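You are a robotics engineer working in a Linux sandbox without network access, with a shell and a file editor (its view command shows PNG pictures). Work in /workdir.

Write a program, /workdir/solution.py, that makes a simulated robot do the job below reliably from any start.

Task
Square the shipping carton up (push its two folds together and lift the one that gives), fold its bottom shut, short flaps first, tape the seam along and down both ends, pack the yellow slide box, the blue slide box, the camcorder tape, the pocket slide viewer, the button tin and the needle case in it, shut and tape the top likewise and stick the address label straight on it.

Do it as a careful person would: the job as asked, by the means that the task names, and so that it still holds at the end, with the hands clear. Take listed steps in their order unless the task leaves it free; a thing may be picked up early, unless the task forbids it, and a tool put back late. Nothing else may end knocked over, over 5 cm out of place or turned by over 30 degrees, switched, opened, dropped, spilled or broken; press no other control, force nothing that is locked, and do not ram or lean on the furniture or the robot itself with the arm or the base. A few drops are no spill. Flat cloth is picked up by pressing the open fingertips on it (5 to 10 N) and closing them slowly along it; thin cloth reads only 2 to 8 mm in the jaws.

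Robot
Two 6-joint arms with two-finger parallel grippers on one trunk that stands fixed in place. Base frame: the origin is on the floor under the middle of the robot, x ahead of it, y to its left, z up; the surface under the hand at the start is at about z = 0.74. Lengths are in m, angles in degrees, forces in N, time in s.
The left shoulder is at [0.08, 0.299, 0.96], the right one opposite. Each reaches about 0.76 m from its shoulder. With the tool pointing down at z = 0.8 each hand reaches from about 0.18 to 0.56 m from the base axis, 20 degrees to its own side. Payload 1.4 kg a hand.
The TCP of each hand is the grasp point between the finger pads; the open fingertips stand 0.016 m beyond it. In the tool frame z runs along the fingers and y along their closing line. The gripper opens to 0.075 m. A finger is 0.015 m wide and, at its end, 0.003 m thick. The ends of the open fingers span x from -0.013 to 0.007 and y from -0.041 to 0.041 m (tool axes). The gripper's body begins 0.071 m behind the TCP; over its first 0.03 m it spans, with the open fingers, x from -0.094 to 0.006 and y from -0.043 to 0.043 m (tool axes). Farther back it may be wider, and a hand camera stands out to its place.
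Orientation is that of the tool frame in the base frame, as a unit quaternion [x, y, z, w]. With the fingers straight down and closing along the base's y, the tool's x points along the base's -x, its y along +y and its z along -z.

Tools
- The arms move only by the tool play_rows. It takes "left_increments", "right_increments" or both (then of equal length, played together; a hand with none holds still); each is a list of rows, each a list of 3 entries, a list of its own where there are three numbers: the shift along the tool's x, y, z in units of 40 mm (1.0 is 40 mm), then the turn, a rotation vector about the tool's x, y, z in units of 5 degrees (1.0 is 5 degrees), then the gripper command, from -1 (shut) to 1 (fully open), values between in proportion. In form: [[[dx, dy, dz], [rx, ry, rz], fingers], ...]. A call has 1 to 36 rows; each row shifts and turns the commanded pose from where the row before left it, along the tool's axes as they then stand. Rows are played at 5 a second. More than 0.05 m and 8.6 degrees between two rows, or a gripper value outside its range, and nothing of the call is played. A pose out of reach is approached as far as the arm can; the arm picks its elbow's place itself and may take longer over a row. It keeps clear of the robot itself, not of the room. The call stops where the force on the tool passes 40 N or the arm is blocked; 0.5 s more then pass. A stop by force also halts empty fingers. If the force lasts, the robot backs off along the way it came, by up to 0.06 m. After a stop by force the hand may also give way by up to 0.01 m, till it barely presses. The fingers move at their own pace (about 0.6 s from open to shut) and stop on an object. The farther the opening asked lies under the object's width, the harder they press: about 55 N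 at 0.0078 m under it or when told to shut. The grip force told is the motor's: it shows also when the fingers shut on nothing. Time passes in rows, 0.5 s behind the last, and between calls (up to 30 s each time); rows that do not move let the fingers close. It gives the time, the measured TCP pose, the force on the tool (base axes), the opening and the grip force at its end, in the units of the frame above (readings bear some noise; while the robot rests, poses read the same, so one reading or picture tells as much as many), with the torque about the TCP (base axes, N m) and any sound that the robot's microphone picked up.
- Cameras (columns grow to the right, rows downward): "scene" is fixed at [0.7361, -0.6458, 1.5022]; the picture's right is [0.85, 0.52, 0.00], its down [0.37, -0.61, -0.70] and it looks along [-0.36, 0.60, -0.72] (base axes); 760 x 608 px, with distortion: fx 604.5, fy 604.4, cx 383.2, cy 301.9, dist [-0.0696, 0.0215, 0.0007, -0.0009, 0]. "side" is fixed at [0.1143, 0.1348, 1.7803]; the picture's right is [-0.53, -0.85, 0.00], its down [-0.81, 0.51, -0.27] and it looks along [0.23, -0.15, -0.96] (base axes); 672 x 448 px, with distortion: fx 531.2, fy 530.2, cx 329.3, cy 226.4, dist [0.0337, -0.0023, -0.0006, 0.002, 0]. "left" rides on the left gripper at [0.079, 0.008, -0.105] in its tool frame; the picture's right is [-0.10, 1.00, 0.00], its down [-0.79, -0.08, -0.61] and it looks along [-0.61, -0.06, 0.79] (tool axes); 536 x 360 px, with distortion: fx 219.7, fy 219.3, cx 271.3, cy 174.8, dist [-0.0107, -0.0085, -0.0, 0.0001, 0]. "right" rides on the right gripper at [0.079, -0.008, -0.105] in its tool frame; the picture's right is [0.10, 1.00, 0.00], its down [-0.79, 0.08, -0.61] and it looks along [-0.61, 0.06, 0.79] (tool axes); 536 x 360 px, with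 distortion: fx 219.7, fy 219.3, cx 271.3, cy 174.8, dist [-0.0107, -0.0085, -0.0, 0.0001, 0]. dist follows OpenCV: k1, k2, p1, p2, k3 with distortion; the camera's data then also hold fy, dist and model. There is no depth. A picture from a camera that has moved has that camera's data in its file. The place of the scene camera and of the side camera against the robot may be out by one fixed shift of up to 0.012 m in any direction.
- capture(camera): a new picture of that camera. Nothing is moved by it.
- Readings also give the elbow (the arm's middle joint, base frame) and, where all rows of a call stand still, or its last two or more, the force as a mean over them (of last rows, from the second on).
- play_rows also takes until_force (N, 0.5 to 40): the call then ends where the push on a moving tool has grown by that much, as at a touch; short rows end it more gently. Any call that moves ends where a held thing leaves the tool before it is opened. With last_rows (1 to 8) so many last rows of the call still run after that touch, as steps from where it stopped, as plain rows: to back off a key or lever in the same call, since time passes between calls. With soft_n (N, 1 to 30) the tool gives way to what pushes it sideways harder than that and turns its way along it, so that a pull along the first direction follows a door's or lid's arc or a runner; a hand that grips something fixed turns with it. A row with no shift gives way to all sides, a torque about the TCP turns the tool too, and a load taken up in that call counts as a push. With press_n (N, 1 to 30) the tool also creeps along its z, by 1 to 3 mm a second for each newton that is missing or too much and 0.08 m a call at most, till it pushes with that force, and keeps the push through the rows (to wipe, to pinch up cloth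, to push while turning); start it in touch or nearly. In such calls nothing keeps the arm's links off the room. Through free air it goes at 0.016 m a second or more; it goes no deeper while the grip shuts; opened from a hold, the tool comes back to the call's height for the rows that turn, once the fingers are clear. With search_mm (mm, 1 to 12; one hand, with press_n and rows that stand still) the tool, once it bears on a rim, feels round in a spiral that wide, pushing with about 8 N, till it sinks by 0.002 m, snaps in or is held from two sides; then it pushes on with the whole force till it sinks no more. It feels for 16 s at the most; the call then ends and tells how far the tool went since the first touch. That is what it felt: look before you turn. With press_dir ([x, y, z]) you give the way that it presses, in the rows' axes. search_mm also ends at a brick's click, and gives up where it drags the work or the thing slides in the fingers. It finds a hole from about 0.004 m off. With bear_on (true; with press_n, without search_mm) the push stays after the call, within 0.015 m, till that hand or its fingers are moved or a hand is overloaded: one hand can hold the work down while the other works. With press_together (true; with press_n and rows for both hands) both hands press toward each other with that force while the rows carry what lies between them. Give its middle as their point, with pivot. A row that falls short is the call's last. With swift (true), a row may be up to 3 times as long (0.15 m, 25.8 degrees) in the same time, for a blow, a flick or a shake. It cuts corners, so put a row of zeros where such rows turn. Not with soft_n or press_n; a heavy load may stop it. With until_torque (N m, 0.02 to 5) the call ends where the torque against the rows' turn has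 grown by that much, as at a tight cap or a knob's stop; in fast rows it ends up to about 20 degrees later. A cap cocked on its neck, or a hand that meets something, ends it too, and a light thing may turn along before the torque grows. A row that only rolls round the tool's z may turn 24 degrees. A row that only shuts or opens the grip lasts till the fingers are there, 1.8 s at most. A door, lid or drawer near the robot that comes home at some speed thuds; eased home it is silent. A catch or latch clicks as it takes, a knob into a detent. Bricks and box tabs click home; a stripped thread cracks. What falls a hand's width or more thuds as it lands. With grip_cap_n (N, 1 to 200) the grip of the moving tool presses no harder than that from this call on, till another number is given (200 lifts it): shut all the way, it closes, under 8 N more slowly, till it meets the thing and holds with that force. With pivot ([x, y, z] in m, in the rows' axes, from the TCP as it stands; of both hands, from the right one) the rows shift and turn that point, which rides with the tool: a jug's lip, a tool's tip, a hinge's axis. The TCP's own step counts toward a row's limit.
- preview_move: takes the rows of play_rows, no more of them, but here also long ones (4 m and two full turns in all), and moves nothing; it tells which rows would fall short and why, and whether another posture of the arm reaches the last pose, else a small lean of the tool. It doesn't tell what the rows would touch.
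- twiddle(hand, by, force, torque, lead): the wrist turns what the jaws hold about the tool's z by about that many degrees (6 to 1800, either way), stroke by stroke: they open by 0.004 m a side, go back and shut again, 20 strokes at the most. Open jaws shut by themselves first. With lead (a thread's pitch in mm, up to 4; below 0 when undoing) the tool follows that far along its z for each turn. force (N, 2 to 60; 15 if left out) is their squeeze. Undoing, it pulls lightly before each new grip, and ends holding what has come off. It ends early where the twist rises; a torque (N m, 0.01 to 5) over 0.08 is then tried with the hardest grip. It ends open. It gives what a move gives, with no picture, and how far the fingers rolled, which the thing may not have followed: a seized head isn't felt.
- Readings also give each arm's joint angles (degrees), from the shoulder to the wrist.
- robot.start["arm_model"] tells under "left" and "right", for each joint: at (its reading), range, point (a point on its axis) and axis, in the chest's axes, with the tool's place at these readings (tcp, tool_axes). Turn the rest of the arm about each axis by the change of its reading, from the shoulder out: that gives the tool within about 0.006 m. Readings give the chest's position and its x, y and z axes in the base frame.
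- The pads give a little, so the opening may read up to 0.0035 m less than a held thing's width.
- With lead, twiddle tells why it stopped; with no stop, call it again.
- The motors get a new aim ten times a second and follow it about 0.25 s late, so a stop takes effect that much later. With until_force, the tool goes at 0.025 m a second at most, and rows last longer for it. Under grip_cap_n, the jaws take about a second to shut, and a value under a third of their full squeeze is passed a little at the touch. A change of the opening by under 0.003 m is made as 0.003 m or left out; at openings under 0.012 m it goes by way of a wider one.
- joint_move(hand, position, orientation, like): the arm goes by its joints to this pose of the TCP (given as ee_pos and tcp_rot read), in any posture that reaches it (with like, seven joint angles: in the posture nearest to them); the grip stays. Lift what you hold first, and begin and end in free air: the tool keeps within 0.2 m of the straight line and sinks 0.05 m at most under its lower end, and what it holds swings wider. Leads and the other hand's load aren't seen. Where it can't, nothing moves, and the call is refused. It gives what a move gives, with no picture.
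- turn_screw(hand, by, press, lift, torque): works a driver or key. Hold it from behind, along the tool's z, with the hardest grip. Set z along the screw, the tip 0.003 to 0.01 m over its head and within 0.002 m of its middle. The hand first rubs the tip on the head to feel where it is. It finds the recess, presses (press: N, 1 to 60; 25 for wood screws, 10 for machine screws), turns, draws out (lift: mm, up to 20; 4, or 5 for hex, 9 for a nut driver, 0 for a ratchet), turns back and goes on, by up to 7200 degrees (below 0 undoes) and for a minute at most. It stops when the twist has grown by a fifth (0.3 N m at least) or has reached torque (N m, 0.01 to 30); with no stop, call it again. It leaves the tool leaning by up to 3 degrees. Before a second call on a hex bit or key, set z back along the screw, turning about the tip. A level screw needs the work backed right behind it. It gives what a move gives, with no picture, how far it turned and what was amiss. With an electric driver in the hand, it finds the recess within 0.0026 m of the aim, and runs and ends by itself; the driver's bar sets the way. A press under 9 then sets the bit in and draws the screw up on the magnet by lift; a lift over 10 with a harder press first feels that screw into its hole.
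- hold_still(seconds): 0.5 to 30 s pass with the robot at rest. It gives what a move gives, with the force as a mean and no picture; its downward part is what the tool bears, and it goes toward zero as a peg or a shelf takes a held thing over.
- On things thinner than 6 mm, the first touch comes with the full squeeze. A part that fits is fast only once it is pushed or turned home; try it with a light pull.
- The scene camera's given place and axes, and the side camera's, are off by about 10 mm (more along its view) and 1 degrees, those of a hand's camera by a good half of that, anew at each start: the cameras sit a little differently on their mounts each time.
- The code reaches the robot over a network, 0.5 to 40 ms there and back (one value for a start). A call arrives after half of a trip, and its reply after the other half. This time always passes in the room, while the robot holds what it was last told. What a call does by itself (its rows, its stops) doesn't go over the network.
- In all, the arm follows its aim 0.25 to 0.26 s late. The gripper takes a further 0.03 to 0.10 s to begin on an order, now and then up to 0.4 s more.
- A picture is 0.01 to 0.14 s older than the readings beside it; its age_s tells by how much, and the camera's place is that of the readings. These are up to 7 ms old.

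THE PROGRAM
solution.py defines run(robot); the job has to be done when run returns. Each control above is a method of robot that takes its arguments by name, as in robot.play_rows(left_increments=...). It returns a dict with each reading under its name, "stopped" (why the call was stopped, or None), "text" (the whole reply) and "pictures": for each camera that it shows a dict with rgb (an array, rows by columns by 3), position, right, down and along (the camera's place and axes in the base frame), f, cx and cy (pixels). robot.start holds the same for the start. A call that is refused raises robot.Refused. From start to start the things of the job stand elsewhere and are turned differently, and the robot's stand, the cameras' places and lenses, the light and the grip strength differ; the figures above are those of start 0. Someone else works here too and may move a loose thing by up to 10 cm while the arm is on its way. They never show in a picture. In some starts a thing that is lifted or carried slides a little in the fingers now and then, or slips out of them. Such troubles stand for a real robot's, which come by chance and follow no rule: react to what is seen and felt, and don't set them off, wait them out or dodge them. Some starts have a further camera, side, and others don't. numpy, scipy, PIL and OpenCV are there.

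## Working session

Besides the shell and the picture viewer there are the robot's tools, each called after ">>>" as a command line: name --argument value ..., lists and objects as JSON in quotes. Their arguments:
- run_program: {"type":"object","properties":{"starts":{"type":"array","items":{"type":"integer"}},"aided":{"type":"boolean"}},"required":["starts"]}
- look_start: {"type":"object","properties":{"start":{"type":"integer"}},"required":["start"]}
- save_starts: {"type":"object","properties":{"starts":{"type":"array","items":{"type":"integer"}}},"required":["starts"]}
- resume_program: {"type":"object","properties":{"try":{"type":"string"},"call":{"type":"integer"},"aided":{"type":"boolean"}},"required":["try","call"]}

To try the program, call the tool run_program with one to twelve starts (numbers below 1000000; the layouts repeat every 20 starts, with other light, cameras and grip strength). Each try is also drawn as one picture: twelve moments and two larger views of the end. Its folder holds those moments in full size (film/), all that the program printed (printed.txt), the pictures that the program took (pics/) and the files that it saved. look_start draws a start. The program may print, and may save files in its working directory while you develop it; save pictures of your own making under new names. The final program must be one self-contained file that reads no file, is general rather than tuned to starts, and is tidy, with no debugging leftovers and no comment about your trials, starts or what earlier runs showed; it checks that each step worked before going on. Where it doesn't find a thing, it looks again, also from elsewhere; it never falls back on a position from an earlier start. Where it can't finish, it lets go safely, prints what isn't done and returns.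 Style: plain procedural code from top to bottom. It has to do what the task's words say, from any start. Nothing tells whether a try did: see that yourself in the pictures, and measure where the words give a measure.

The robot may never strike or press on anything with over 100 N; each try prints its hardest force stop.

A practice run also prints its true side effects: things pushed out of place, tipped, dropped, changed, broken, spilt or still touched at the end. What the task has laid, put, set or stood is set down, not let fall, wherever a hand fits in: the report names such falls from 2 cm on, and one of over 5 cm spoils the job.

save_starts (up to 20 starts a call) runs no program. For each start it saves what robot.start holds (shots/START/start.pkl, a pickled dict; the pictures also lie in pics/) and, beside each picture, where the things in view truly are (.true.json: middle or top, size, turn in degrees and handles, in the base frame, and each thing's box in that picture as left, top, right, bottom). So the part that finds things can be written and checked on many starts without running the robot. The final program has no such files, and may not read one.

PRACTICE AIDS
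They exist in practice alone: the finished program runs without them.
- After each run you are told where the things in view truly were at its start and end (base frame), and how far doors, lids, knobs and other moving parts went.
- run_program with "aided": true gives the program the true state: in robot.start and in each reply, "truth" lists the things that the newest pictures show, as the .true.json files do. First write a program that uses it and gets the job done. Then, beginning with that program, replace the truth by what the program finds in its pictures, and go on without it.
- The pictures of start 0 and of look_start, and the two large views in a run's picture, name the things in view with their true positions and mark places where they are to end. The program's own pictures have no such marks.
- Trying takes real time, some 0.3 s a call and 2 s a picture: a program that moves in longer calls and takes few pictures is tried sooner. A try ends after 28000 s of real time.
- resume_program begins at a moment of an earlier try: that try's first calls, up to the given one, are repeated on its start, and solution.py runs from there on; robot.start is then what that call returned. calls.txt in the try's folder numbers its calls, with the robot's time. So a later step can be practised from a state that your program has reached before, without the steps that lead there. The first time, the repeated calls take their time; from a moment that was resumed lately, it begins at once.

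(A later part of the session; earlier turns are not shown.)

```bash
cd /workdir && cat src/model.py && cat tools/lib.py && ls tools runs | head -150
```

```text
# ---------------------------------------------------------------- the things of the job

BOARD = 0.749
TIP = vec(0, 0, 0.016)

# The carton's frame is in its middle, with x along the seam and z toward the flaps in hand.
LONG, WIDE, HIGH, FLAP = 0.11, 0.075, 0.048, 0.075
HINGES = {'left': frame([-LONG, 0, 0.044], turn(Z, -90)), 'right': frame([LONG, 0, 0.044], turn(Z, 90)),
          'front': frame([0, -WIDE, HIGH]), 'back': frame([0, WIDE, HIGH], turn(Z, 180))}
CREASED, FOLDED = dict.fromkeys(HANDS, 60), dict.fromkeys(HINGES, 90)
ON_FLAPS, ON_SIDE, ON_BOTTOM = BOARD + 0.124, BOARD + 0.077, BOARD + 0.05
LYING = np.array([-Y, Z, -X]).T
# The line that the carton is swung about, in its frames before and after it has been turned over.
AXLES = frame([0, -0.052, -0.012]), frame([0, 0.052, 0.012], turn(X, -90))

# The gun's frame has x from the handle to the nose and z out of its upper side.
ROLLER = vec(0.141, -0.050, 0)
TURNING_GRIP = frame([-0.045, -0.0176, 0], aim(0, 0))
TAPING_GRIP = frame([-0.041, -0.0176, 0], aim(0, 6, 180))
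GUN_BALLS = np.array([(x, -0.0176, 0, 0.02) for x in (-0.138, -0.105, -0.075)]
                     + [(0.038, 0.01, 0, 0.053), (0.12, -0.035, 0, 0.032)])

# Sizes of the goods in the order of packing, each with its place: row, the hand's lean, and what it is laid on.
GOODS = {'pocket slide viewer': ((0.056, 0.060, 0.034), 1, 36, None),
         'button tin': ((0.054, 0.054, 0.026), -1, 36, None),
         'yellow slide box': ((0.075, 0.054, 0.030), 1, 8, None),
         'blue slide box': ((0.075, 0.054, 0.030), -1, 8, None),
         'camcorder tape': ((0.075, 0.053, 0.018), 0.6, 8, 'yellow slide box'),
         'needle case': ((0.080, 0.030, 0.020), -1, 8, 'blue slide box')}


def crease(name, skew):
    """Frame of a flap's crease when the short walls are off square by the skew, the front wall staying put."""
    T = HINGES[name]
    aside = (turn(Z, skew) @ Y - Y) * (T[1, 3] + WIDE)
    return frame(T[:3, 3] + aside, turn(Z, skew * (name in HANDS)) @ T[:3, :3])


def flap(name, angle=0):
    """Frame of a flap folded in by the angle: x along its crease, y out of its inner face."""
    return S['carton'] @ crease(name, S['skew']) @ frame([0, 0, 0], turn(X, -angle))


def heading(T):
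    return angle_of(T[1, 0], T[0, 0])


def placed(x, y, z, yaw):
    return frame([x, y, z], turn(Z, yaw))


def rectangle(x0, x1, y0, y1, z):
    return np.array([[x0, y0, z], [x1, y0, z], [x1, y1, z], [x0, y1, z]])


def carton_faces(skew, upper, lower):
    """Walls and flaps of the carton, with the upper flaps folded in the order of HINGES and the lower ones alike."""
    faces = []
    for name, fold in zip(HINGES, upper):
        T, w = crease(name, skew), WIDE if name in HANDS else LONG
        card = rectangle(0.002 - w, w - 0.002, 0, FLAP, 0.002)
        faces += [apply(T, rectangle(-w, w, -2 * T[2, 3], 0, 0.002) @ turn(X, -90)),
                  apply(T, card @ turn(X, fold - 90)), apply(T, card @ turn(X, lower - 90)) * [1, 1, -1]]
    return faces


def flat_faces():
    """The upper side of the flat carton, in a frame on the floor under the middle of its lower long wall."""
    faces = [rectangle(*x, *y, 0) for h, y in ((0.044, (-0.038, 0.108)), (HIGH, (-0.258, -0.042)))
             for x in ((h, h + FLAP), (-h - FLAP, -h), (-h, h))]
    return [face + np.outer(BOARD + np.interp(face[:, 1], [-0.04, 0.11], [0.012, 0.007]), Z) for face in faces]


def disc(x, y, z, radius):
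    return vec(x, y, z) + turn(Z, np.arange(0, 360, 20)) @ (1.015 * radius * X)


def labelled(size, colour, a, b):
    x, y, z = np.array(size) / 2
    return [(rectangle(-x, x, -y, y, z), colour), (rectangle(-a, a, -b, b, z), PAPER)]


# The upper sides of the things, in the colours that they have beside such wood.
WOOD, PAPER, RED, SLATE = (178, 140, 94), (222, 215, 198), (195, 75, 68), (68, 68, 68)
LOOKS = {'yellow slide box': labelled((0.075, 0.054, 0.030), (235, 195, 65), 0.03, 0.015),
         'blue slide box': labelled((0.075, 0.054, 0.030), (65, 90, 145), 0.03, 0.015),
         'camcorder tape': labelled((0.075, 0.053, 0.018), SLATE, 0.0305, 0.015),
         'needle case': labelled((0.080, 0.030, 0.020), (72, 118, 72), 0.033, 0.0085),
         'button tin': [(disc(0, 0, 0.013, 0.027), (170, 62, 58)), (disc(0, 0, 0.013, 0.0205), PAPER)],
         'pocket slide viewer': [(rectangle(-0.028, 0.028, -0.03, 0.03, 0.017), PAPER),
                                 (rectangle(-0.021, 0.021, -0.023, 0.008, 0.017), (80, 83, 85)),
                                 (rectangle(-0.026, 0.026, 0.0175, 0.0205, 0.017), SLATE)],
         'tape gun': [(disc(0.038, 0.01, 0.024, 0.053), (205, 135, 65)), (disc(0.038, 0.01, 0.024, 0.0365), RED),
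                      (rectangle(-0.153, -0.02, -0.0286, -0.0066, 0.0135), RED),
                      (disc(0.141, -0.05, 0.025, 0.012), SLATE)],
         'address label': [(rectangle(-0.025, 0.083, -0.058, 0.058, 0), (85, 85, 85)),
                           (rectangle(-0.057, 0.057, -0.038, 0.038, 0), (235, 230, 225))]}
LEVELS = {name: BOARD + size[2] / 2 for name, (size, *_) in GOODS.items()} | {'tape gun': 0.778, 'address label': 0.824}
BULK = ({name: (np.eye(4), vec(*size) / 2) for name, (size, *_) in GOODS.items()}
        | {'tape gun': (np.eye(4), (0.154, 0.063, 0.029)),
           'address label': (frame([0.013, 0, -0.04]), (0.07, 0.058, 0.04))})
import sys,pickle,glob,os,json
sys.path.insert(0,'/workdir/tools')
from mont import montage
for _p in ['kin','arm','see','model','find','job','run']:
    if os.path.exists(f'/workdir/src/{_p}.py'): exec(compile(open(f'/workdir/src/{_p}.py').read(),_p+'.py','exec'))
np.set_printoptions(precision=3,suppress=True,linewidth=200)
def rd(r): return (glob.glob(f'/workdir/runs/{r}')+glob.glob(f'/workdir/runs/{r}*'))[0]
def snaps(r,pat='*'): return [pickle.load(open(f,'rb')) for f in sorted(glob.glob(f'{rd(r)}/snap_{pat}.pkl'))]
def plan(p,x0,x1,y0,y1,z,step,tick=0.02,T=np.eye(4)):
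    im=sample(p,apply(T,grid(x0,x1,y0,y1,z,step)))[...,::-1].copy()
    for x in np.arange(np.ceil(x0/tick)*tick,x1,tick):
        cv2.putText(im,'%d'%round(x*1000),(0,int((x1-x)/step)+4),0,0.4,(255,0,0),1)
        for y in np.arange(np.ceil(y0/tick)*tick,y1,tick):
            cv2.circle(im,(int(round((y1-y)/step)),int(round((x1-x)/step))),1,(255,255,0),-1)
    for y in np.arange(np.ceil(y0/tick)*tick,y1,tick): cv2.putText(im,'%d'%round(y*1000),(int((y1-y)/step)-12,10),0,0.4,(255,0,0),1)
    return im
def survey_of(r):
    st,n=pickle.load(open(rd(r)+'/ck_cal.pkl','rb')); S.update(st); S.setdefault('things',{})
    pics=pickle.load(open(rd(r)+'/survey.pkl','rb'))
    if isinstance(pics,tuple):
        pics=pics[0]; S['mount'].update(S['fixed'])
        for p in pics: p['joints']={h:p['q'] if h==p['name'] else joints_for(h,PARK[h]) for h in HANDS}; p['gaps']=dict.fromkeys(HANDS,0.075)
    return pics
def tri(obs):
    H=np.zeros((3,3)); g=np.zeros(3)
    for p,uv in obs:
        r=p['T'][:3,:3]@bearings(p,uv)[0]; A=np.eye(3)-np.outer(r,r); H+=A; g+=A@p['T'][:3,3]
    return np.linalg.solve(H,g)
def cloud(pics):
    F=[features(p,S['free'].get(p['name'],np.full(p['rgb'].shape[:2],255,np.uint8))) for p in pics]; out=[]
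    for i in range(len(pics)):
        for j in range(i):
            A,B=pics[i]['T'],pics[j]['T']; a,b=matches(F[i],F[j],A,B)
            if len(a)==0: continue
            ra,rb=a@A[:3,:3].T,b@B[:3,:3].T; d=B[:3,3]-A[:3,3]; c=(ra*rb).sum(1)
            s=(ra@d-c*(rb@d))/(1-c*c); t=(c*(ra@d)-rb@d)/(1-c*c); P=A[:3,3]+ra*s[:,None]; Q=B[:3,3]+rb*t[:,None]
            k=(c<0.96)&(np.linalg.norm(P-Q,axis=1)<0.002); out.append(np.c_[(P+Q)[k]/2,np.tile([i,j],(k.sum(),1))])
    return np.vstack(out)
def truth_of(i):
    T={}
    for f in glob.glob(f'/workdir/shots/{i}/pics/*.true.json'):
        d=json.load(open(f))
        for t in (d if isinstance(d,list) else d['things']): T[t['name']]=t
    return T
S.setdefault('carried',{})
def ready(p,P=None,w=None):
    p['tones']=tones(p['rgb'])
    if P is None: P={h:(p['T']@inverse(S['mount'][h]) if p['name']==h else PARK[h]) for h in HANDS}
    p['clear']=clear_of(p,[balls(h,joints_for(h,P[h]),0.075 if w is None else w[h+'_width']) for h in HANDS]); return p
def drawn(p,faces,w=520,zoom=True):
    f,s=ticks(faces); V=np.vstack(faces); a,b=f@V,s@V; m=(a+b)/2
    seen=(sample(p,m[None],p['clear'])[0]>0)&~hidden(faces,p['T'][:3,3],m)
    u=project(p,m); H,W=p['rgb'].shape[:2]; ok=(u>0).all(1)&(u<[W,H]).all(1)
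    lo,hi=(u[ok].min(0)-15,u[ok].max(0)+15) if ok.any() and zoom else (np.zeros(2),vec(W,H))
    k=min(w/(hi-lo)[0],w*.75/(hi-lo)[1])*(-1 if p['name'] in HANDS else 1); c=(lo+hi)/2
    im=cv2.warpAffine(p['rgb'][...,::-1],np.array([[k,0,w/2-k*c[0]],[0,k,w*3/8-k*c[1]]]),(w,w*3//4),flags=cv2.INTER_CUBIC)
    for q in u[seen]: cv2.circle(im,tuple(np.round((q-c)*k+[w/2,w*3/8]).astype(int).tolist()),1,(255,255,0),-1)
    return im
runs:
002_start0
003_start0
003_start1
003_start5
004_start1
005_start14
006_start14
007_start14
008_start14
009_start14
010_start14
011_start14
012_start14
013_start14
014_start14
015_start14
016_start14
017_start14
018_start14
019_start14
020_start14
021_start14
022_start14
023_start14
024_start14
025_start14
026_start14
027_start14
028_start14
029_start14
030_start14
031_start14
032_start14
033_start14
034_start14
035_start14
036_start14
037_start14
038_start14
039_start14
040_start14
041_start14
042_start14
043_start14
044_start14
045_start14
046_start14
047_start14
048_start14
049_start14
050_start14
051_start14
052_start14
053_start14
054_start14
055_start14
056_start14
057_start14
058_start14
059_start1
059_start14
059_start8
059_start9
060_start9
061_start8
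062_start9
063_start1
063_start14
063_start8
063_start9
064_start14
065_start9
066_start1
066_start14
066_start8
066_start9
067_start1
067_start10
067_start14
067_start8
068_start1
068_start10
068_start14
068_start8
069_start0
069_start10
069_start12
069_start13
069_start17
069_start4
069_start5
069_start8
070_start1006
070_start104
070_start205
070_start308
070_start412
070_start513
070_start617
070_start720
070_start802
070_start903
071_start1105
071_start1201
071_start1307
071_start1409
071_start1511
071_start1615
071_start1716
071_start1819
071_start308
071_start412
071_start513
071_start720
072_start0
073_start0
074_start1819
074_start2000
074_start2101
074_start2205
074_start2308
074_start2410
074_start2512
074_start2614
074_start2716
074_start2817
074_start2918
074_start3002
075_start2000
075_start2308
075_start2512
075_start2716
075_start2817
075_start2918
075_start3002
075_start3103
075_start3204
075_start3306
075_start3407
075_start3509
076_start4008
076_start4105
076_start4211
076_start4313
076_start4415
076_start4519
076_start4601
076_start4710
076_start4814
```

```bash
cd /workdir && cat src/run.py && sed -n 1,400p src/job.py
```

```text
# ---------------------------------------------------------------- the job

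def get_ready():
    """Learn the arms' and cameras' errors, find the things and choose the places to work at."""
    pictures = survey()
    calibrate(pictures)
    S['flat'] = flat = find_all(pictures)
    S['turned'], S['gun home'] = 0, S['things']['tape gun']
    S['bay'] = np.interp(flat[1, 3], [-0.11, 0, 0.16, 0.3], [-0.085, -0.065, -0.065, 0.075])
    S['far'] = max(-0.1, flat[1, 3] - 0.265)
    yaw, y = np.clip(heading(S['things']['address label']), -5, 5), S['bay'] - 0.315
    STAND[0] = placed(0, 0, 0.77, yaw), STAND[0][1]
    S['gun aside'] = placed(0.256 - y * np.radians(yaw), y, LEVELS['tape gun'], angle_of(y + 0.255, 0.2) + 98)


def open_carton():
    clear_bench(max(S['flat'][1, 3] + 0.125, S['bay'] + 0.145), 0.15)
    mark('clear')  #D
    square_up(S['flat'])


def stand_on_flaps():
    y = max(S['bay'], S['gun home'][1, 3] + 0.24)
    clear_bench(y + 0.14)
    stand_up(placed(0.35, y, ON_FLAPS, -62))
    persist(shift_gun, S['gun aside'])
    find_carton({}, *HANDS)


def fold_shut():
    level, x, spare, yaw = ((ON_FLAPS, 0.34, 0.018, -48), (ON_BOTTOM, 0.37, -0.005, -52))[S['turned']]
    elbow_room = np.clip(S['bay'] - S['middle'] + spare, 0, 0.036)
    fold_shorts(placed(x + elbow_room / 2, S['bay'] - elbow_room, level, -62))
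    mark('shorts')  #D
    start_long()
    drag(placed(0.44, S['far'], level, yaw))
    mark('started')  #D
    fold_long()


def stand_on_bottom():
    clear_bench(S['bay'] + 0.135)
    turn_over()
    stand_up(placed(0.325, S['bay'], ON_BOTTOM, -58))
    find_carton({}, 'left')


def put_label_on():
    clear_of_gun = S['gun home'][1, 3] + 0.22
    if S['carton'][1, 3] < clear_of_gun - 0.01:
        shove(clear_of_gun)
    take_label()
    stick_label()


def tidy_up():
    travel('left', PARK['left'], OPEN)
    for _ in range(3):
        persist(shift_gun, S['gun home'])
        require(find('tape gun', 'right'), 'the tape gun is nowhere to be seen')
        far, angle = distance(S['things']['tape gun'], S['gun home'])
        if far < 0.025 and angle < 12:
            return travel('right', PARK['right'])
    raise Failed('the tape gun does not stay in its place')


def let_be():
    """Take the pushes off, put back what is carried and bring the hands clear."""
    for hand in HANDS[::-1]:
        with suppress(Failed, S['robot'].Refused):
            ease_off(hand)
    for hand in HANDS[::-1]:
        with suppress(Failed, S['robot'].Refused):
            if hand in S['carried']:
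                go(hand, shifted(pose(hand), 0, 0, 0.04), speed=0.08)
                travel(hand, shifted(S['taken at'], 0, 0, 0.05))
                lower(hand, shifted(S['taken at'], 0, 0, 0.003), 0.045)
                unload(hand)
            let_go(hand, gap=width(hand) + 0.02)
            travel(hand, PARK[hand])


def run(robot):
    todo = [('find the things', get_ready), ('square the carton up', open_carton), ('stand it up', stand_on_flaps),
            ('fold the bottom shut', fold_shut), ('tape the bottom', tape_seam),
            ('turn the carton over', stand_on_bottom), ('pack the goods', pack),
            ('fold the top shut', fold_shut), ('tape the top', tape_seam),
            ('stick the label on', put_label_on), ('put the tape gun back', tidy_up)]
    begin(robot)
    todo = start(robot, todo)  #D
    try:
        while todo:
            todo[0][1]()
            check(NAMES[todo[0][0]])  #D
            del todo[0]
    except (Failed, robot.Refused) as trouble:
        failed(trouble)  #D
        say(f'Stopped: {trouble}. Not done: ' + ', '.join(task for task, _ in todo) + '.')
        let_be()


# ---------------------------------------------------------------- small moves

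def drawn_back(T, by):
    return T @ frame([0, 0, -by])


def height(hand):
    return apply(pose(hand), S['contact'][hand])[2]


def held_up(hand):
    return height(hand) - apply(S['goal'][hand], S['contact'][hand])[2]


def lower(hand, T, by):
    """Go down to the pose from so far above it, and tell whether nothing was met on the way."""
    for z in np.linspace(by, 0, int(by / 0.011) + 2)[1:]:
        stopped = go(hand, shifted(T, 0, 0, z), speed=0.05)
        if stopped or (pose(hand)[2, 3] > T[2, 3] + z + 0.006 and pushing(hand)[2] < -6):
            note(f'met at {z}')  #D
            return z < 0.001
    return True


def ease_off(hand):
    relax(hand)
    go(hand, pose(hand), least=4)


def persist(step, *details):
    """Do the step, and begin it again if what it carries slips out of the hand."""
    for _ in range(3):
        with suppress(Slipped):
            return step(*details)
        for hand in HANDS:
            ease_off(hand)
            go(hand, shifted(pose(hand), 0, 0, 0.04), speed=0.08, grip_cap_n=200)
    return step(*details)


def hover(hand, name, above, grip):
    """Go over the thing, and follow it if it has been moved meanwhile."""
    for _ in range(4):
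        before = S['things'][name]
        travel(hand, above(before), grip)
        there = S['goal'][hand]
        require(find(name, hand), f'the {name} is nowhere to be seen')
        if distance(before, S['things'][name])[0] < 0.02 and distance(there, S['goal'][hand])[0] < 0.01:
            del S['solids'][name]
            return S['things'][name]
    raise Failed(f'the {name} cannot be made out')


def approach(spots, grip, folds):
    """Bring the hands to their spots in the carton's frame, and follow it if it has been moved meanwhile."""
    for _ in range(4):
        before = S['carton']
        for hand, T in spots.items():
            travel(hand, before @ T, grip)
        find_carton(folds, *spots)
        if distance(before, S['carton'])[0] < 0.02:
            return
    raise Failed('the carton cannot be made out')


def take_flap(hand, before, hold):
    S['contact'][hand] = np.zeros(3)
    travel(hand, before, opening(0.04))
    go(hand, hold, speed=0.08, exact=True)
    fingers(hand, SHUT)
    note('take')  #D
    require(0.0008 < width(hand) < 0.008, 'the hand did not get hold of a flap')


def let_go(hand, *way, gap=0.03):
    fingers(hand, opening(gap))
    relax(hand)
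    go(hand, list(way) or drawn_back(S['goal'][hand], 0.06), speed=0.12)


# ---------------------------------------------------------------- squaring the carton up

def press_down(hand, T, force):
    go(hand, T, speed=0.03)
    go(hand, T, push={hand: -force * Z}, least=3)
    return height(hand)


def lift_fold(flat, sweep):
    """Pin the lower wall by the strip of its flap that shows, push the right fold toward it and lift that fold."""
    S['contact'] = {'left': vec(0.006, 0.003, 0.016), 'right': vec(0, -0.0375, 0.016)}
    floor = dict.fromkeys(HANDS, BOARD)
    slant = turn(X, -np.interp(flat[1, 3], [-0.125, -0.095, 0.08], [57, 48, 25])) @ aim(0, -8)

    def pin(x, z):
        return flat @ tip([x, -0.012, floor['left'] + z], slant, S['contact']['left'])

    def pad(y, z, lean):
        return flat @ tip([0.111, y, floor['right'] + z], turn(X, lean) @ aim(), S['contact']['right'])

    travel('left', pin(0.143, 0.035), SHUT)
    travel('right', pad(-0.266, 0.07, 8), OPEN)
    first, flat = flat, find_flat(flat)
    if distance(first, flat)[0] > 0.015:
        return flat
    settle(HANDS, 0.002)
    go('right', pad(-0.267, 0.02, 8), speed=0.1, exact=True)
    floor['right'] = press_down('right', pad(-0.267, 0, 9), 4)
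    floor['left'] = press_down('left', pin(0.143, 0), 16)
    go('left', pin(0.143, 0), least=2)
    for x in (0.141, 0.137, 0.132, 0.127, 0.122, 0.118, 0.115):
        track({'left': pin(x, sweep)})
        print('sweep', x, apply(inverse(flat) @ pose('left'), S['contact']['left']) - floor['left'] * Z)  #D
    rise = press_down('left', pin(0.113, 0.002), 16) - floor['left']
    print('rise', round(rise, 4), apply(inverse(flat) @ pose('left'), S['contact']['left']), floor)  #D
    for y in (-0.258, -0.252, -0.247, -0.243, -0.241, -0.24, -0.24, -0.24):
        track({'right': pad(y, 0.002, 17)}, most=7)
        if pushing('right')[1] > 4:
            break
    note('pin', 'left', 'scene')  #D
    if rise < 0.0055 and pushing('right')[1] > 3:
        relax('right')
        arc = [(a, -0.107 - 0.147 * np.cos(np.radians(a)), 0.147 * np.sin(np.radians(a)) - 0.003)
               for a in (2, 6, 12, 20, 30, 40, 50, 58)]
        for a, y, z in arc:
            move({'left': S['goal']['left'], 'right': pad(y, z, min(28, 15 + a))}, speed=0.05, least=3,
                 push={'left': [-1, -5, -16], 'right': [0, 5 if a < 3 else 7, 0]})
        note('lifted', 'scene')  #D
        move({'left': S['goal']['left'], 'right': [pad(y - 0.006, z, 28) for _, y, z in arc[:2:-1]]}, speed=0.06,
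             push={'left': [0, 0, -16]})
    relax('right')
    go('right', [shifted(S['goal']['right'], 0, -0.018, 0.004), pad(-0.275, 0.11, 10)], speed=0.1)
    go('left', S['goal']['left'], least=3)
    relax('left')
    go('left', [pin(0.125, 0.02), pin(0.125, 0.09)], speed=0.1)
    shift_frame(frame([0, 0, BOARD - 0.001 - min(np.mean(list(floor.values())), floor['left'] + 0.001)]))
    return flat


def square_up(flat):
    """Open the flat carton into a tube that lies on its front wall."""
    S['skew'] = -88
    for sweep in (0.0075, 0.0075, 0.009, 0.0065, 0.008):
        flat = find_flat(lift_fold(flat, sweep))
        if S['skew'] > -80:
            mark('open')  #D
            return push_folds(flat)
    raise Failed('the flat carton would not open')


def push_folds(flat):
    """Push the two folds together and past square, so that the creases keep the tube open."""
    S['contact'] = dict.fromkeys(HANDS, TIP)
    away = vec(0.07, -np.clip(flat[1, 3], 0.08, 0.145))

    def both(a, slack=0.0):
        share = 1 if S['skew'] > -60 else np.clip((a - 35) / 55, 0, 1)
        x, y = away * share
        c, s = np.cos(np.radians(a)), np.sin(np.radians(a))
        out, up = max(0.15 * c, 0.128 * c), min(0.15 * s - 0.016, 0.128 * s)
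        low = np.interp(a, [25, 50, 70], [0.002, 0.006, 0.011])
        lean = 54 if S['skew'] > -60 else np.interp(a, [40, 120], [10, 54])
        return {'left': flat @ tip([x, y + 0.116 + slack / 2, BOARD + low], turn(X, -lean) @ aim(0, 8 * share)),
                'right': flat @ tip([x, y - 0.118 - out - slack, BOARD + up],
                                    turn(X, np.interp(a, [15, 60], [8, 0])) @ aim(0, 15 * share))}

    beside = {hand: shifted(both(15)[hand], 0, 0.008 * SIDE[hand], 0.001) for hand in HANDS}
    move({hand: shifted(beside[hand], 0, 0, 0.08) for hand in HANDS}, grip=dict.fromkeys(HANDS, SHUT))
    settle(HANDS, 0.002)
    move(beside, speed=0.08)
    note('beside', 'scene')  #D
    set_carton(flat @ frame([*away, ON_SIDE], LYING))
    for angles, seconds in (((25, 35, 50, 65, 85, 105, 131), 6), ((65, 85, 105, 134), 20), ((65, 85, 105, 137), 30)):
        for a in angles:
            move(both(a), speed=0.07, push={'left': [0, -3.5, -2 * (a < 40)], 'right': [0, 3.5, -a / 50]}, least=3)
        S['reply'] = S['robot'].hold_still(seconds=seconds)
        note('over', 'scene')  #D
        S['skew'] = -5
        move({hand: [both(a, 0.004)[hand] for a in range(125, 50, -10)] for hand in HANDS}, speed=0.06)
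        find_carton({}, 'right', doubt=10)
        if S['skew'] > -11:
            break
    move({'left': [shifted(S['goal']['left'], 0, 0.015, 0.03), shifted(S['goal']['left'], 0, 0.04, 0.16)],
          'right': shifted(S['goal']['right'], 0, -0.08, 0.07)}, speed=0.15)
    find_carton({}, *HANDS)
    require(abs(S['skew']) < 18, 'the carton did not stay square')


def stand_up(goal, tries=4):
    """Take the lying carton by its upper flap and stand it on its far end."""
    require(tries, 'the lying carton cannot be made out')
    aside = crease('back', S['skew']) @ inverse(HINGES['back'])
    C = S['carton'] @ aside
    hold, edge = frame([0.01, WIDE, 0.105], aim(0, 45)), apply(C, [0, -WIDE, BOARD - goal[2, 3]])

    def tipped(a):
        return frame(edge, turn(C[:3, 0], -a)) @ frame(-edge) @ C

    first = frame((C @ hold)[:3, 3], (tipped(26) @ hold)[:3, :3])
    S['contact']['left'] = np.zeros(3)
    S['solids']['carton'] = (C @ frame([-0.02, 0, 0]), (0.13, WIDE, HIGH + FLAP))
    before = shifted(first, C[:3, :3] @ vec(-0.025, 0, 0.04))
    travel('right', PARK['right'])
    travel('left', shifted(before, 0.01, 0, 0.065), opening(0.07))
    there = S['carton']
    find_carton({}, 'left')
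    if distance(there, S['carton'])[0] > 0.015:
        return stand_up(goal, tries - 1)
    go('left', [shifted(before, 0, 0, 0.045), before, first], speed=0.06)
    go('left', tipped(26) @ hold, opening(0.008), speed=0.08)
    fingers('left', SHUT)
    note('tipped', 'scene', 'left')  #D
    require(0.0008 < width('left') < 0.008, 'the hand did not get hold of the lying carton')
    halfway = frame([*(C[:2, 3] + goal[:2, 3]) / 2, tipped(60)[2, 3] + 0.01], tipped(60)[:3, :3])
    go('left', [halfway @ hold, shifted(goal, 0, 0, 0.02) @ hold], speed=0.1, spin=30, exact=True)
    go('left', shifted(goal, 0, 0, -0.001) @ hold, speed=0.03)
    let_go('left')
    set_carton(goal @ inverse(aside))


def lift_by_ends(down, force):
    """Pinch the carton's ends near its front wall, so that it swings onto its back, and tell where it was let go."""
    S['contact'] = dict.fromkeys(HANDS, TIP)
    slant = {'left': aim(30, 50, -45), 'right': aim(np.interp(heading(S['carton']), [-44, -24], [125, 106]), 58, 40)}

    def pinch(T, out=0.0):
        return {h: T @ tip([-SIDE[h] * (0.116 + out), 0, 0], slant[h]) for h in HANDS}

    approach(pinch(AXLES[S['turned']] @ frame(0.02 * Z), 0.03), SHUT, {} if S['turned'] else FOLDED)
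    axle = S['carton'] @ AXLES[S['turned']]
    move(pinch(axle, 0.01), speed=0.08)
    settle(HANDS, 0.002)
    for T, speed in ((axle, 0.013), (shifted(between(axle, down, 0.3), -0.015, 0, 0.088 - 0.06 * S['turned']), 0.06),
                     (shifted(down, -0.02, 0, 0.04), 0.08), (shifted(down, 0, 0, -0.002), 0.05)):
        move(pinch(T), push={h: force * SIDE[h] * T[:3, 0] for h in HANDS}, speed=speed)
        note('hung', 'scene')  #D
        if (pushing('left') - pushing('right')) @ T[:3, 0] < 5:
            break
    move(pinch(T), least=3)
    move({h: [pinch(T, 0.03)[h], shifted(pinch(T, 0.05)[h], 0, 0, down[2, 3] + 0.06 - T[2, 3])] for h in HANDS},
         speed=0.1)
    return T


def turn_over():
    """Lay the carton on its back; if it slips from the pinch, it may still stand or lie short of its place."""
    down = placed(0.39, S['bay'], ON_SIDE + 0.052, -85)
    for force in (8.5, 10, 10):
        cases = (S['turned'], S['carton']), (1, lift_by_ends(down, force) @ inverse(AXLES[1]))
        pictures, found = views(*HANDS), {}
        for turned, C in cases:
            S.update(turned=turned, carton=C, skew=0)
            with suppress(Failed):
                support = find_carton({} if turned else FOLDED, pictures=pictures)
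                found[support] = turned, S['carton']
        require(found, 'the carton cannot be made out')
        S['turned'], C = found[max(found)]
        set_carton(C, HIGH + FLAP * S['turned'])
        far, angle = distance(C @ AXLES[1], down)
        if far < 0.045 and angle < 15:
            return
    raise Failed('the carton keeps slipping from between the hands')


# ---------------------------------------------------------------- folding the flaps

def fold_short(hand, R, along, most):
    """Fold the short flap on the hand's side well in, while the other hand holds the front flap."""
    mate = HANDS[hand == 'left']
    S['contact'][hand] = TIP

    def on(a, out=0.004):
        point = [np.interp(a, [40, 110], [along, along / 2]), -out, 0.057]
        return tip(apply(flap(hand, a), point), S['carton'][:3, :3] @ R)

    travel(hand, shifted(on(0, 0.045), 0, 0, 0.01), SHUT)
    go(hand, on(0, 0.025), speed=0.08, exact=True)
    a, force = -20, 2.5
    for _ in range(12):
        push = force * flap(hand, a + 15)[:3, 1]
        move({hand: on(min(a + 22, most)), mate: S['goal'][mate]}, push={hand: push, mate: push * [-1, -1, 0] - 2 * Z},
             speed=0.07, least=2)
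        _, inward, up = apply(inverse(flap(hand)) @ pose(hand), TIP)
        a, before = angle_of(inward, up) + 4, a
        note(f'{hand} a{a:.0f} r{np.hypot(inward, up) * 1000:.0f} F{force}', *['scene'] * (a < before + 12 or a > most - 10 or before < 15 < a).item())  #D
        if a > most - 10 or np.hypot(inward, up) > 0.085 or (force == 11 and a < before + 1):
            break
        force = min(force + 2, 11) if a < before + 12 else max(force - 1.5, 5.5)
    S['reply'] = S['robot'].hold_still(seconds=7)
    back = [on(0.8 * a, 0.006), on(0.5 * a, 0.008), shifted(on(0.37 * a, 0.01), 0, 0, 0.045)]
    move({hand: back, mate: S['goal'][mate]}, speed=0.1)
    return a > most - 10


def end_of(name, a):
    """The left hand's hold on the end of a long flap."""
    way = 1 if name == 'front' else -1
    return flap(name, a) @ frame([-0.092 * way, 0, 0.052], aim(90 - 90 * way, 67 if name == 'front' else 55))


def fold_shorts(near):
    hold = frame([-0.05, 0, 0.057], aim(0, 45))
    approach({'left': drawn_back(HINGES['front'] @ hold, 0.06)}, opening(0.04), {})
    take_flap('left', drawn_back(flap('front') @ hold, 0.06), flap('front') @ hold)
    set_carton(near)
    go('left', flap('front') @ hold, speed=0.06)
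    approach({'right': tip([0.165, -0.056, 0.125], aim(90, 6))}, opening(0.04), {})
    require(any(fold_short('right', aim(90, 6), along, 108) for along in (-0.055, -0.048, -0.059, -0.043)),
            'the right flap jams')
    find_carton({'right': 60}, 'right')
    hold = flap('front', -5) @ frame([0.085, 0, 0.048], aim(180, 10))
    beside = shifted(hold, S['carton'][:3, :3] @ vec(0.06, 0, 0.015))
    take_flap('right', beside, hold)
    let_go('left')
    require(any(fold_short('left', aim(-10, 40, -15), along, 102) for along in (0.03, 0.04)), 'the left flap jams')
    find_carton(CREASED, 'left')
    take_flap('left', drawn_back(end_of('front', 0), 0.06), end_of('front', 0))
    let_go('right', beside)


def start_long():
    """The right hand lies along both short flaps, or the first long one would jam on their edges."""
    def iron(x, z, lean=40):
        return S['carton'] @ tip([x, 0.017, z], aim(180, lean, 180), [-0.007, 0, 0.016])

    for x, force in ((-0.047, 5), (-0.043, 7), (-0.051, 9)):
        find_carton(CREASED, 'right')
        S['contact']['right'] = vec(-0.04, 0, -0.017)
        travel('right', iron(-0.058, 0.135, 30), SHUT)
        go('right', iron(x - 0.011, 0.095, 26), speed=0.08, exact=True)
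        go('right', iron(x, 0.056, 26), push={'right': -3 * Z}, speed=0.05)
        note('toe', 'left')  #D
        go('right', [iron(x, 0.047, 36), iron(-0.056, 0.042)], push={'right': -force * Z}, speed=0.03)
        note('iron', 'scene', 'left')  #D
        if held_up('right') < 0.016:
            bend('front', (14, 28, 46), 5)
            if held_up('left') < 0.012 and width('left') < 0.006:
                break
            bend('front', (20, 0), 0)
        go('right', iron(-0.058, 0.135, 30), speed=0.08)
    else:
        raise Failed('the front flap jams on the short ones')
    relax('right')
    go('right', [iron(-0.058, 0.075), S['carton'] @ tip([-0.04, 0.02, 0.15], aim(155, 45, 160))], speed=0.1)


def drag(far):
    """Take the carton by its front flap to where the tape gun has room to go round it."""
    travel('right', S['carton'] @ tip([0.1, -0.07, 0.16], aim(100, 35)))
    ahead = far
    for _ in range(3):
        set_carton(ahead)
        go('left', end_of('front', 46), speed=0.06)
        set_carton(far)
        travel('right', on_front(46, 0.06))
        find_carton({'left': 88, 'right': 88, 'front': 44}, 'right')
        lag = np.r_[(far - S['carton'])[:3, 3], heading(far) - heading(S['carton'])]
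        if np.linalg.norm(lag[:2]) < 0.009 and abs(lag[3]) < 2.5:
            break
        ahead = nudged(ahead, np.clip(lag, [-0.025, -0.025, 0, -6], [0.025, 0.025, 0, 6]))


def on_front(a, out=0.004):
    return tip(apply(flap('front', a), [0.04, -out, 0.057]), S['carton'][:3, :3] @ aim(90, 35))


def bend(name, angles, force):
    """Fold the long flap that the left hand holds, bearing down so that the carton does not tip."""
    go('left', [end_of(name, a) for a in angles], push={'left': -force * Z}, spin=25)
    note(f'{name}{angles[-1]}', 'scene')  #D


def fold_long():
    """The right fingertips keep the front flap down on the short ones while the back flap is folded over them."""
    S['contact']['right'] = TIP
    bend('front', (46,), 7)
    bend('front', (58, 72), 8)
    go('right', shifted(on_front(70), 0, 0, 0.012), speed=0.08, exact=True)
    go('right', on_front(70), speed=0.04)
    move({'left': S['goal']['left'], 'right': on_front(71)}, push={'right': -8 * Z}, least=5)
    note('shared', 'scene')  #D
    relax('left')
    free = shifted(S['goal']['left'], -0.005 * flap('front', 72)[:3, 1])
    go('left', free, opening(0.016), wait=1)
    go('left', drawn_back(free, 0.06), speed=0.1)
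    note('alone', 'scene')  #D
    go('right', on_front(90, 0.002), push={'right': -15 * Z}, speed=0.02)
    find_carton({'left': 90, 'right': 90, 'front': 86}, 'left')
    go('left', drawn_back(end_of('front', 75), 0.06), speed=0.08)
    take_flap('left', drawn_back(end_of('back', 0), 0.06), end_of('back', 0))
    bend('back', (14, 28, 46), 6)
    bend('back', (58, 72), 8)
    S['reply'] = S['robot'].hold_still(seconds=6)
    bend('back', (55, 40), 0)
    let_go('left', gap=0.025)
    go('right', [on_front(65), on_front(55, 0.02)], speed=0.08)
    set_carton(S['carton'], 0.11)
    S['folds'] = {'left': 88, 'right': 88, 'front': 50, 'back': 40}
```

```bash
cd /workdir && sed -n 400,780p src/job.py
```

```text
    S['folds'] = {'left': 88, 'right': 88, 'front': 50, 'back': 40}
    travel('right', PARK['right'])


def on_seam(z):
    """The open left hand with a finger over each long flap, in the carton's frame."""
    return tip([-0.018, 0, z], aim(0, np.interp(z, [0.05, 0.13], [33, 40])))


def hold_shut():
    S['contact']['left'] = TIP
    approach({'left': on_seam(0.13)}, OPEN, S['folds'])
    go('left', S['carton'] @ on_seam(0.1), speed=0.08, exact=True)
    go('left', S['carton'] @ on_seam(0.082), speed=0.04)
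    go('left', S['carton'] @ on_seam(0.049), push={'left': -22 * Z}, speed=0.02)
    note('seam', 'scene')  #D
    require(height('left') < S['carton'][2, 3] + 0.06, 'the long flaps do not go down')


# ---------------------------------------------------------------- taping

def take_gun(hold):
    G = hover('right', 'tape gun', lambda G: shifted(G @ hold, 0, 0, 0.09), opening(0.056))
    go('right', shifted(G @ hold, 0, 0, 0.012), speed=0.08, exact=True)
    go('right', G @ hold, speed=0.03)
    fingers('right', SHUT)
    require(0.016 < width('right') < 0.026, 'the hand did not get hold of the tape gun')
    hold_gun(hold)
    S['taken at'] = G @ hold
    go('right', shifted(G @ hold, 0, 0, 0.04), speed=0.08)
    return G


def hold_gun(hold):
    S['gun hold'] = hold
    S['load']['right'] = 5 * Z, apply(inverse(hold), [0.02, 0, 0])
    S['contact']['right'] = apply(inverse(hold), ROLLER)
    S['carried']['right'] = np.c_[apply(inverse(hold), GUN_BALLS[:, :3]), GUN_BALLS[:, 3]]


def lay_gun(G):
    hold = G @ S['gun hold']
    go('right', shifted(hold, 0, 0, 0.035), speed=0.1, exact=True)
    lower('right', shifted(hold, 0, 0, 0.003), 0.032)
    unload('right')
    go('right', S['goal']['right'], least=2)
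    let_go('right', shifted(hold, 0, 0, 0.08), gap=0.05)
    set_thing('tape gun', G)


def shift_gun(goal):
    """Move the gun over the table, turning it where it lay at first, clear of the label."""
    G = take_gun(TURNING_GRIP)
    aside = S['gun aside']
    go('right', placed(aside[0, 3], S['gun home'][1, 3], G[2, 3] + 0.04, heading(aside)) @ TURNING_GRIP, speed=0.12)
    lay_gun(goal)


def lay_tape():
    """One strip: up the right end, along the seam and down the left end, where the blade cuts it."""
    def gun(x, z, dip):
        R = turn(Y, dip) @ turn(X, 90)
        return S['carton'] @ frame(vec(x, 0, z) - R @ ROLLER, R) @ S['gun hold']

    def roller():
        return apply(inverse(S['carton']) @ pose('right'), S['contact']['right'])

    def roll(steps, force):
        for x, z, dip in steps:
            track({'right': gun(x, z, dip)}, push={'right': S['carton'][:3, :3] @ force}, speed=0.06, most=6)
            rolled((x, z, dip))  #D
            require(np.linalg.norm(roller() - [x, 0, z]) < 0.035, 'the carton gave way under the tape gun')

    hold_shut()
    set_carton(S['carton'], HIGH)
    G = take_gun(TAPING_GRIP)
    go('right', shifted(G @ TAPING_GRIP, 0, 0, 0.15), speed=0.12)
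    swing('right', gun(0.18, 0.04, 105))
    hold_gun(find_gun_in_hand())
    find_carton(FOLDED, *HANDS)
    go('right', gun(0.138, 0, 106), speed=0.08, exact=True)
    mark('gun')  #D
    roll([(0.124, -0.002, 108)], -6.5 * X)
    set_carton(S['carton'] @ frame(np.clip(roller()[0] - 0.125, -0.008, 0.008) * X), HIGH)
    roll([(0.124, z, 108) for z in (0.008, 0.02, 0.032, 0.04)], -7 * X)
    roll([(0.122, 0.05, 108)], -2 * X)
    roll([(0.118, 0.064, 105), (0.108, 0.066, 105)], 0 * X)
    for _ in range(4):
        roll([(0.101, 0.065, 103)], 0 * X)
        if abs(roller()[0] - 0.101) < 0.003:
            break
    roll([(x, 0.062, 100) for x in np.linspace(0.1, 0.04, 6)], -8 * Z)
    note('cells', 'scene')  #D

    # The tape now keeps the flaps shut, and the left hand holds the carton from beside the seam.
    S['folds'] = FOLDED
    edge = S['carton'] @ tip([-0.04, 0.054, 0.05], aim(-35, 55, -50))
    go('left', S['carton'] @ on_seam(0.05), least=3)
    go('left', [S['carton'] @ shifted(on_seam(0.075), -0.02, 0, 0), shifted(edge, 0, 0, 0.025)], SHUT,
       speed=0.1, exact=True)
    go('left', edge, push={'left': -4 * Z}, speed=0.05)
    go('left', edge, push={'left': -20 * Z}, least=4)
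    note('edge', 'scene')  #D
    roll([(x, 0.062, np.interp(x, [-0.06, 0.035], [35, 100])) for x in np.linspace(0.02, -0.103, 9)], -8 * Z)
    roll([(-0.108, 0.062, 35)], -2 * Z)
    roll([(-0.12, 0.063, 35), (-0.13, 0.054, 35), (-0.13, 0.042, 35)], 0 * X)
    roll([(-0.124, 0.038, 34)], 2.5 * X)
    go('left', edge, push={'left': S['carton'][:3, :3] @ [-3.5, 0, -21]}, least=3)
    roll([(-0.124, z, 33) for z in (0.036, 0.038, 0.03, 0.02, 0.01, 0.002)], 7 * X)
    note('wall2', 'scene')  #D
    roll([(-0.124, 0.002, dip) for dip in (42, 50, 58)], 7 * X)
    relax('right')
    go('right', gun(-0.15, 0.004, 40), speed=0.06)
    go('left', edge, least=4)
    go('left', shifted(edge, 0, 0, 0.04), speed=0.1)
    mark('taped')  #D
    travel('left', PARK['left'], OPEN)
    go('right', [gun(-0.15, 0.1, 40), gun(0.02, 0.1, 90), gun(0.16, 0.09, 100)], speed=0.15)
    swing('right', shifted(S['gun aside'] @ S['gun hold'], 0, 0, 0.15))
    hold_gun(find_gun_in_hand())
    lay_gun(S['gun aside'])


def view_of_end():
    """The pose in reach from which the right hand's camera best sees the carton's right end and its top."""
    eye = S['mount']['right'][:3, 3]
    poses = np.array([tip([LONG, 0, HIGH], aim(yaw, lean), eye + far * unit([-0.35, aside, 1]))
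                      for far in (0.22, 0.27, 0.32) for yaw in range(30, 141, 10) for lean in range(5, 56, 10)
                      for aside in (-0.6, -0.3, 0, 0.3, 0.6)])
    rays = poses[:, :3] @ np.r_[eye, 1] - (LONG, 0, HIGH)
    facing, poses = rays[:, ::2].min(1) / np.linalg.norm(rays, axis=1), S['carton'] @ poses
    return poses[np.argmax(merit('right', poses[:, None], S['solids'].values(), 0.1) + 3 * facing)]


def tape_seam():
    """Tape the seam, look at it from both ends, and go over it again if the tape has not taken everywhere."""
    for _ in range(3):
        persist(lay_tape)
        travel('left', S['carton'] @ tip([-0.15, 0.02, 0.13], aim(0, 42)), OPEN)
        travel('right', view_of_end(), OPEN)
        pictures = views(*HANDS)
        find_carton(FOLDED, pictures=pictures)
        if taped(pictures):
            return
    say('Not done: some of the seam still looks bare after three strips of tape.')


def shove(y):
    """Push the shut carton along its seam with two fingertips, till its middle is so far to the left."""
    def against(x):
        return tip([x, 0, 0.022], turn(X, 12) @ aim(180, 8, 180))

    S['contact']['right'] = TIP
    travel('left', PARK['left'])
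    approach({'right': shifted(against(0.15), 0, 0, 0.055)}, OPEN, FOLDED)
    C = S['carton']
    by = (C[1, 3] - y) / C[1, 0]
    go('right', C @ against(0.135), speed=0.1, exact=True)
    track({'right': [C @ against(x) for x in np.linspace(0.12, 0.112 - by, 6)]}, speed=0.05, most=8)
    relax('right')
    go('right', [C @ against(0.14 - by), shifted(C @ against(0.15 - by), 0, 0, 0.055)], speed=0.1)
    set_carton(C @ frame([-by, 0, 0]), HIGH)
    find_carton(FOLDED, 'right')


# ---------------------------------------------------------------- packing

def corners(name):
    return BULK[name][1] * [(x, y, z) for x in (-1, 1) for y in (-1, 1) for z in (-1, 1)]


def best_hold(name, G):
    """The left hand's hold on a thing that leaves most reach and room and, if it can, suits its place in the carton."""
    size, _, lean, _ = GOODS[name]
    step = {'button tin': 15, 'pocket slide viewer': 90}.get(name, 180)
    point = [0.022 if step == 180 else 0.003, 0, 0.004 - size[2] / 2]
    ways = [(yaw, more, side) for yaw in range(0, 360, step) for side in (-14, -7, 0, 7, 14)
            for more in range(-60, 41, 10) if -25 < lean + more < 58]
    holds = np.array([placed(0, 0, 0.0006 * abs(side), yaw) @ tip(point, turn(X, side) @ aim(0, lean + more))
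                      for yaw, more, side in ways])
    paths = np.stack([shifted(G, 0, 0, z) @ holds for z in (0, 0.025, 0.06)], 1)
    others = [solid for other, solid in S['solids'].items() if other != name]
    unsuited = np.minimum(np.square(ways), 650) @ [0, 0.003, 0.004] + 0.005 * np.abs(ways)[:, 1]
    roll = abs(joints_for('left', G @ holds) - joints_for('left', S['goal']['left']))[:, 5]
    return holds[np.argmax(merit('left', paths, others, size[1] + 0.018) - unsuited - 0.002 * roll)]


def reach_round(T, high):
    """Lower the open left hand round a thing; if the arm will not go there, keep farther off its body from now on."""
    with suppress(Cramped):
        swing('left', shifted(T, 0, 0, 0.06))
        go('left', shifted(T, 0, 0, high), speed=0.08, exact=True)
        if lower('left', T, high) and held_up('left') < high / 2:
            return True
    if 'left' in S['adrift']:
        S['berth'] += 0.01
        regain('left')
    return False


def pick(name):
    size = GOODS[name][0]
    S['contact']['left'] = TIP
    for _ in range(4):
        G = hover('left', name, lambda G: shifted(G @ best_hold(name, G), 0, 0, 0.06), opening(size[1] + 0.024))
        hold = best_hold(name, G)
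        if reach_round(G @ hold, size[2] + 0.006):
            fingers('left', SHUT, grip_cap_n=25)
            note('pick', 'left')  #D
            if size[1] - 0.009 < width('left') < size[1] + 0.009:
                hold, S['taken at'] = inverse(G) @ pose('left'), pose('left')
                S['carried']['left'] = np.c_[apply(inverse(hold), 0.7 * corners(name)), np.full(8, 0.014)]
                go('left', shifted(S['goal']['left'], 0, 0, 0.05), speed=0.1)
                return hold
        let_go('left', shifted(S['goal']['left'], 0, 0, 0.05), gap=0.075)
    raise Failed(f'the hand did not get hold of the {name}')


def release(*way):
    unload('left')
    fingers('left', opening(width('left') + 0.009), grip_cap_n=200)
    relax('left')
    go('left', way, speed=0.1)


def lay_aside(name, hold, border):
    """Lay the held thing down beyond the border, where it has room and is easy to reach."""
    G = S['things'][name]
    spots = frame(apply(S['flat'], grid(-0.05, 0.17, border + 0.052, 0.335, LEVELS[name] + 0.002, 0.01).reshape(-1, 3)),
                  G[:3, :3])
    others = list(S['solids'].values())
    free = room(balls('left', joints_for('left', spots @ hold), width('left') + 0.02), others)
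    worth = merit('left', np.stack([spots, frame(0.045 * Z) @ spots], 1) @ hold, others) + 60 * np.minimum(free, 0.04)
    T = spots[np.argmax(worth - 40 * (spots[:, 0, 3] - 0.38) ** 2)] @ hold
    go('left', shifted(T, 0, 0, 0.045), speed=0.12, exact=True)
    lower('left', T, 0.045)
    release(shifted(T, 0, 0, 0.045))
    set_thing(name, T @ inverse(hold))


def clear_bench(beyond, fold=0.0):
    """Set goods farther to the left that lie where the carton will be, or where the hand goes to its left fold."""
    border = beyond - S['flat'][1, 3]
    for _ in range(8):
        pictures, near = look_round('left'), []
        for name in GOODS:
            locate(name, pictures)
            x, y, _ = apply(inverse(S['flat']) @ S['things'][name], corners(name)).T
            if y.min() < border or (y.min() < fold and x.min() < 0.03 and x.max() > -0.03):
                near.append(name)
        if not near:
            return
        persist(lambda: lay_aside(near[0], pick(near[0]), max(border, 0.15)))
    raise Failed('the goods keep lying in the way of the carton')


def pick_to_fit(name):
    """Take the thing with about the lean that its place in the carton needs, laying it down anew if need be."""
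    for _ in range(3):
        hold = pick(name)
        if abs(np.degrees(np.arcsin(-hold[2, 0])) - GOODS[name][2]) < 25:
            return hold
        lay_aside(name, hold, 0.05)
    raise Failed(f'the {name} cannot be taken so that it fits in')


def stow(name):
    """Lower the thing between the upright flaps onto its place, or beside that if it would stand out there."""
    _, first, lean, below = GOODS[name]
    hold = pick_to_fit(name)

    def inside(z, lean, row):
        x = np.interp(lean, [5, 20, 36], [0.009, 0.035, 0.063])
        return S['carton'] @ frame([x, 0.032 * row, z], turn(X, 14 * row) @ aim(0, lean))

    def levels(T):
        return apply(T @ inverse(hold), corners(name))[:, 2] - ON_BOTTOM

    travel('left', inside(0.165, max(lean, 22), 0.3 * first))
    find_carton({}, 'left')
    for row in (first, -np.sign(first)):
        depth = 0.011 - HIGH + (GOODS[below][0][2] if below else 0) - levels(inside(0, lean, row)).min()
        above = max(0.035, depth + 0.02)
        way = [inside(0.165, max(lean, 22), 0.3 * row), inside(0.1, max(lean, 16), 0.7 * row), inside(above, lean, row)]
        with suppress(Slipped):
            go('left', way, speed=0.1, exact=True)
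            lower('left', inside(depth, lean, row), above - depth)
            note('stow', 'left', 'scene')  #D
            if held_up('left') > 0.012:
                ease_off('left')
        if not S['carried'] or levels(pose('left')).max() < HIGH:
            break
    release(*way[::-1])


def pack():
    outside = list(GOODS)
    for _ in range(3):
        for name in outside:
            persist(stow, name)
            mark(name.split()[0])  #D
        find_carton({}, 'left')
        pictures = look_round('left')
        outside = [name for name in GOODS if locate(name, pictures, sure=1.33)]
        if not outside:
            return
    raise Failed(f'the {outside[0]} does not stay in the carton')


# ---------------------------------------------------------------- labelling

def label_pinch(x, z, tilt):
    """The right hand with its jaws above and below the label's near end, in the label's axes."""
    slant = np.interp(S['middle'], [0.1, 0.19], [-42, -35])
    return tip([x, -0.006, z], turn(Y, tilt) @ turn(Z, slant) @ aim(0, 90, 90))


def take_label():
    S['contact']['right'] = TIP
    tilt = np.interp(np.linalg.norm((S['things']['address label'][:3, 3] - SHOULDERS['right'])[:2]),
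                     [0.34, 0.39], [54, 45])
    for deeper in (0, 0.004, 0.008):
        L = hover('right', 'address label', lambda L: L @ label_pinch(-0.08, 0.025, tilt + 3), opening(0.044))
        go('right', L @ label_pinch(-0.085, 0.001, tilt), speed=0.06, exact=True)
        go('right', L @ label_pinch(-0.062, 0.001, tilt), speed=0.05)
        track({'right': [L @ label_pinch(x + deeper, 0.001, tilt) for x in (-0.05, -0.043, -0.041)]},
              speed=0.04, most=5)
        note('label', 'right', 'scene')  #D
        go('right', L @ label_pinch(deeper - 0.038, 0.014, tilt), opening(0.01), speed=0.04)
        fingers('right', SHUT)
        go('right', [L @ label_pinch(-0.025, 0.06, 48), L @ label_pinch(0.01, 0.13, 48)], speed=0.05)
        note('peeled', 'right', 'scene')  #D
        set_thing('address label', L)
        if feeder_is_bare():
            return
    raise Failed('the hand did not get hold of the label')


def dab(hand, spots):
    for T in spots:
        go(hand, shifted(T, 0, 0, 0.018), speed=0.08)
        press_down(hand, T, 8)
        go(hand, T, least=3)
        go(hand, shifted(T, 0, 0, 0.018), speed=0.08)


def stick_label():
    """Lay the hanging label on from its far end, hold it down while the fingers come off its glue, and press it on."""
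    def thumb(x):
        return top @ tip([x, 0, -0.001], aim(180, 35))

    ahead = placed(-0.003, -0.003, HIGH + 0.003, 180)
    travel('right', S['carton'] @ ahead @ label_pinch(-0.02, 0.12, 40))
    find_carton(FOLDED, 'right')
    top = S['carton'] @ ahead
    go('right', top @ label_pinch(-0.018, 0.095, 35), speed=0.06, exact=True)
    note('over', 'right', 'scene')  #D
    go('right', [top @ label_pinch(x, z, 35)
                 for x, z in ((-0.018, 0.068), (-0.03, 0.045), (-0.038, 0.02), (-0.039, 0.012))], speed=0.04)
    note('laid', 'right', 'scene')  #D
    S['contact']['left'] = TIP
    travel('left', shifted(thumb(0.02), 0, 0, 0.04), SHUT)
    press_down('left', thumb(0.02), 12)
    go('right', top @ label_pinch(-0.04, 0.02, 35), opening(0.012), speed=0.03)
    go('right', [top @ label_pinch(-0.085, 0.02, 35), top @ label_pinch(-0.09, 0.06, 50)], speed=0.04)
    note('out', 'right', 'scene')  #D
    go('right', top @ label_pinch(-0.04, 0.05, 60), SHUT, speed=0.08)
    dab('right', [top @ label_pinch(x, 0, 60) for x in (-0.024, -0.046)])
    note('pressed', 'scene')  #D
    travel('right', PARK['right'], OPEN)
    go('left', thumb(0.02), least=3)
    go('left', shifted(thumb(0.02), 0, 0, 0.018), speed=0.08)
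    dab('left', [thumb(-0.002), thumb(0.045)])
    go('left', shifted(thumb(0.05), 0, 0, 0.06), OPEN, speed=0.1)
    pictures = views('left')
    by, support = fit(rigid([LOOKS['address label'][1][0]], top), (0.012, 0.008, 0.001, 5), pictures)
    saw('address label', pictures, nudged(top, by), support); print('    LABEL', by)  #D
    require(support > 0.4 and abs(by[3]) < 10, 'the label does not lie straight on the carton')
```

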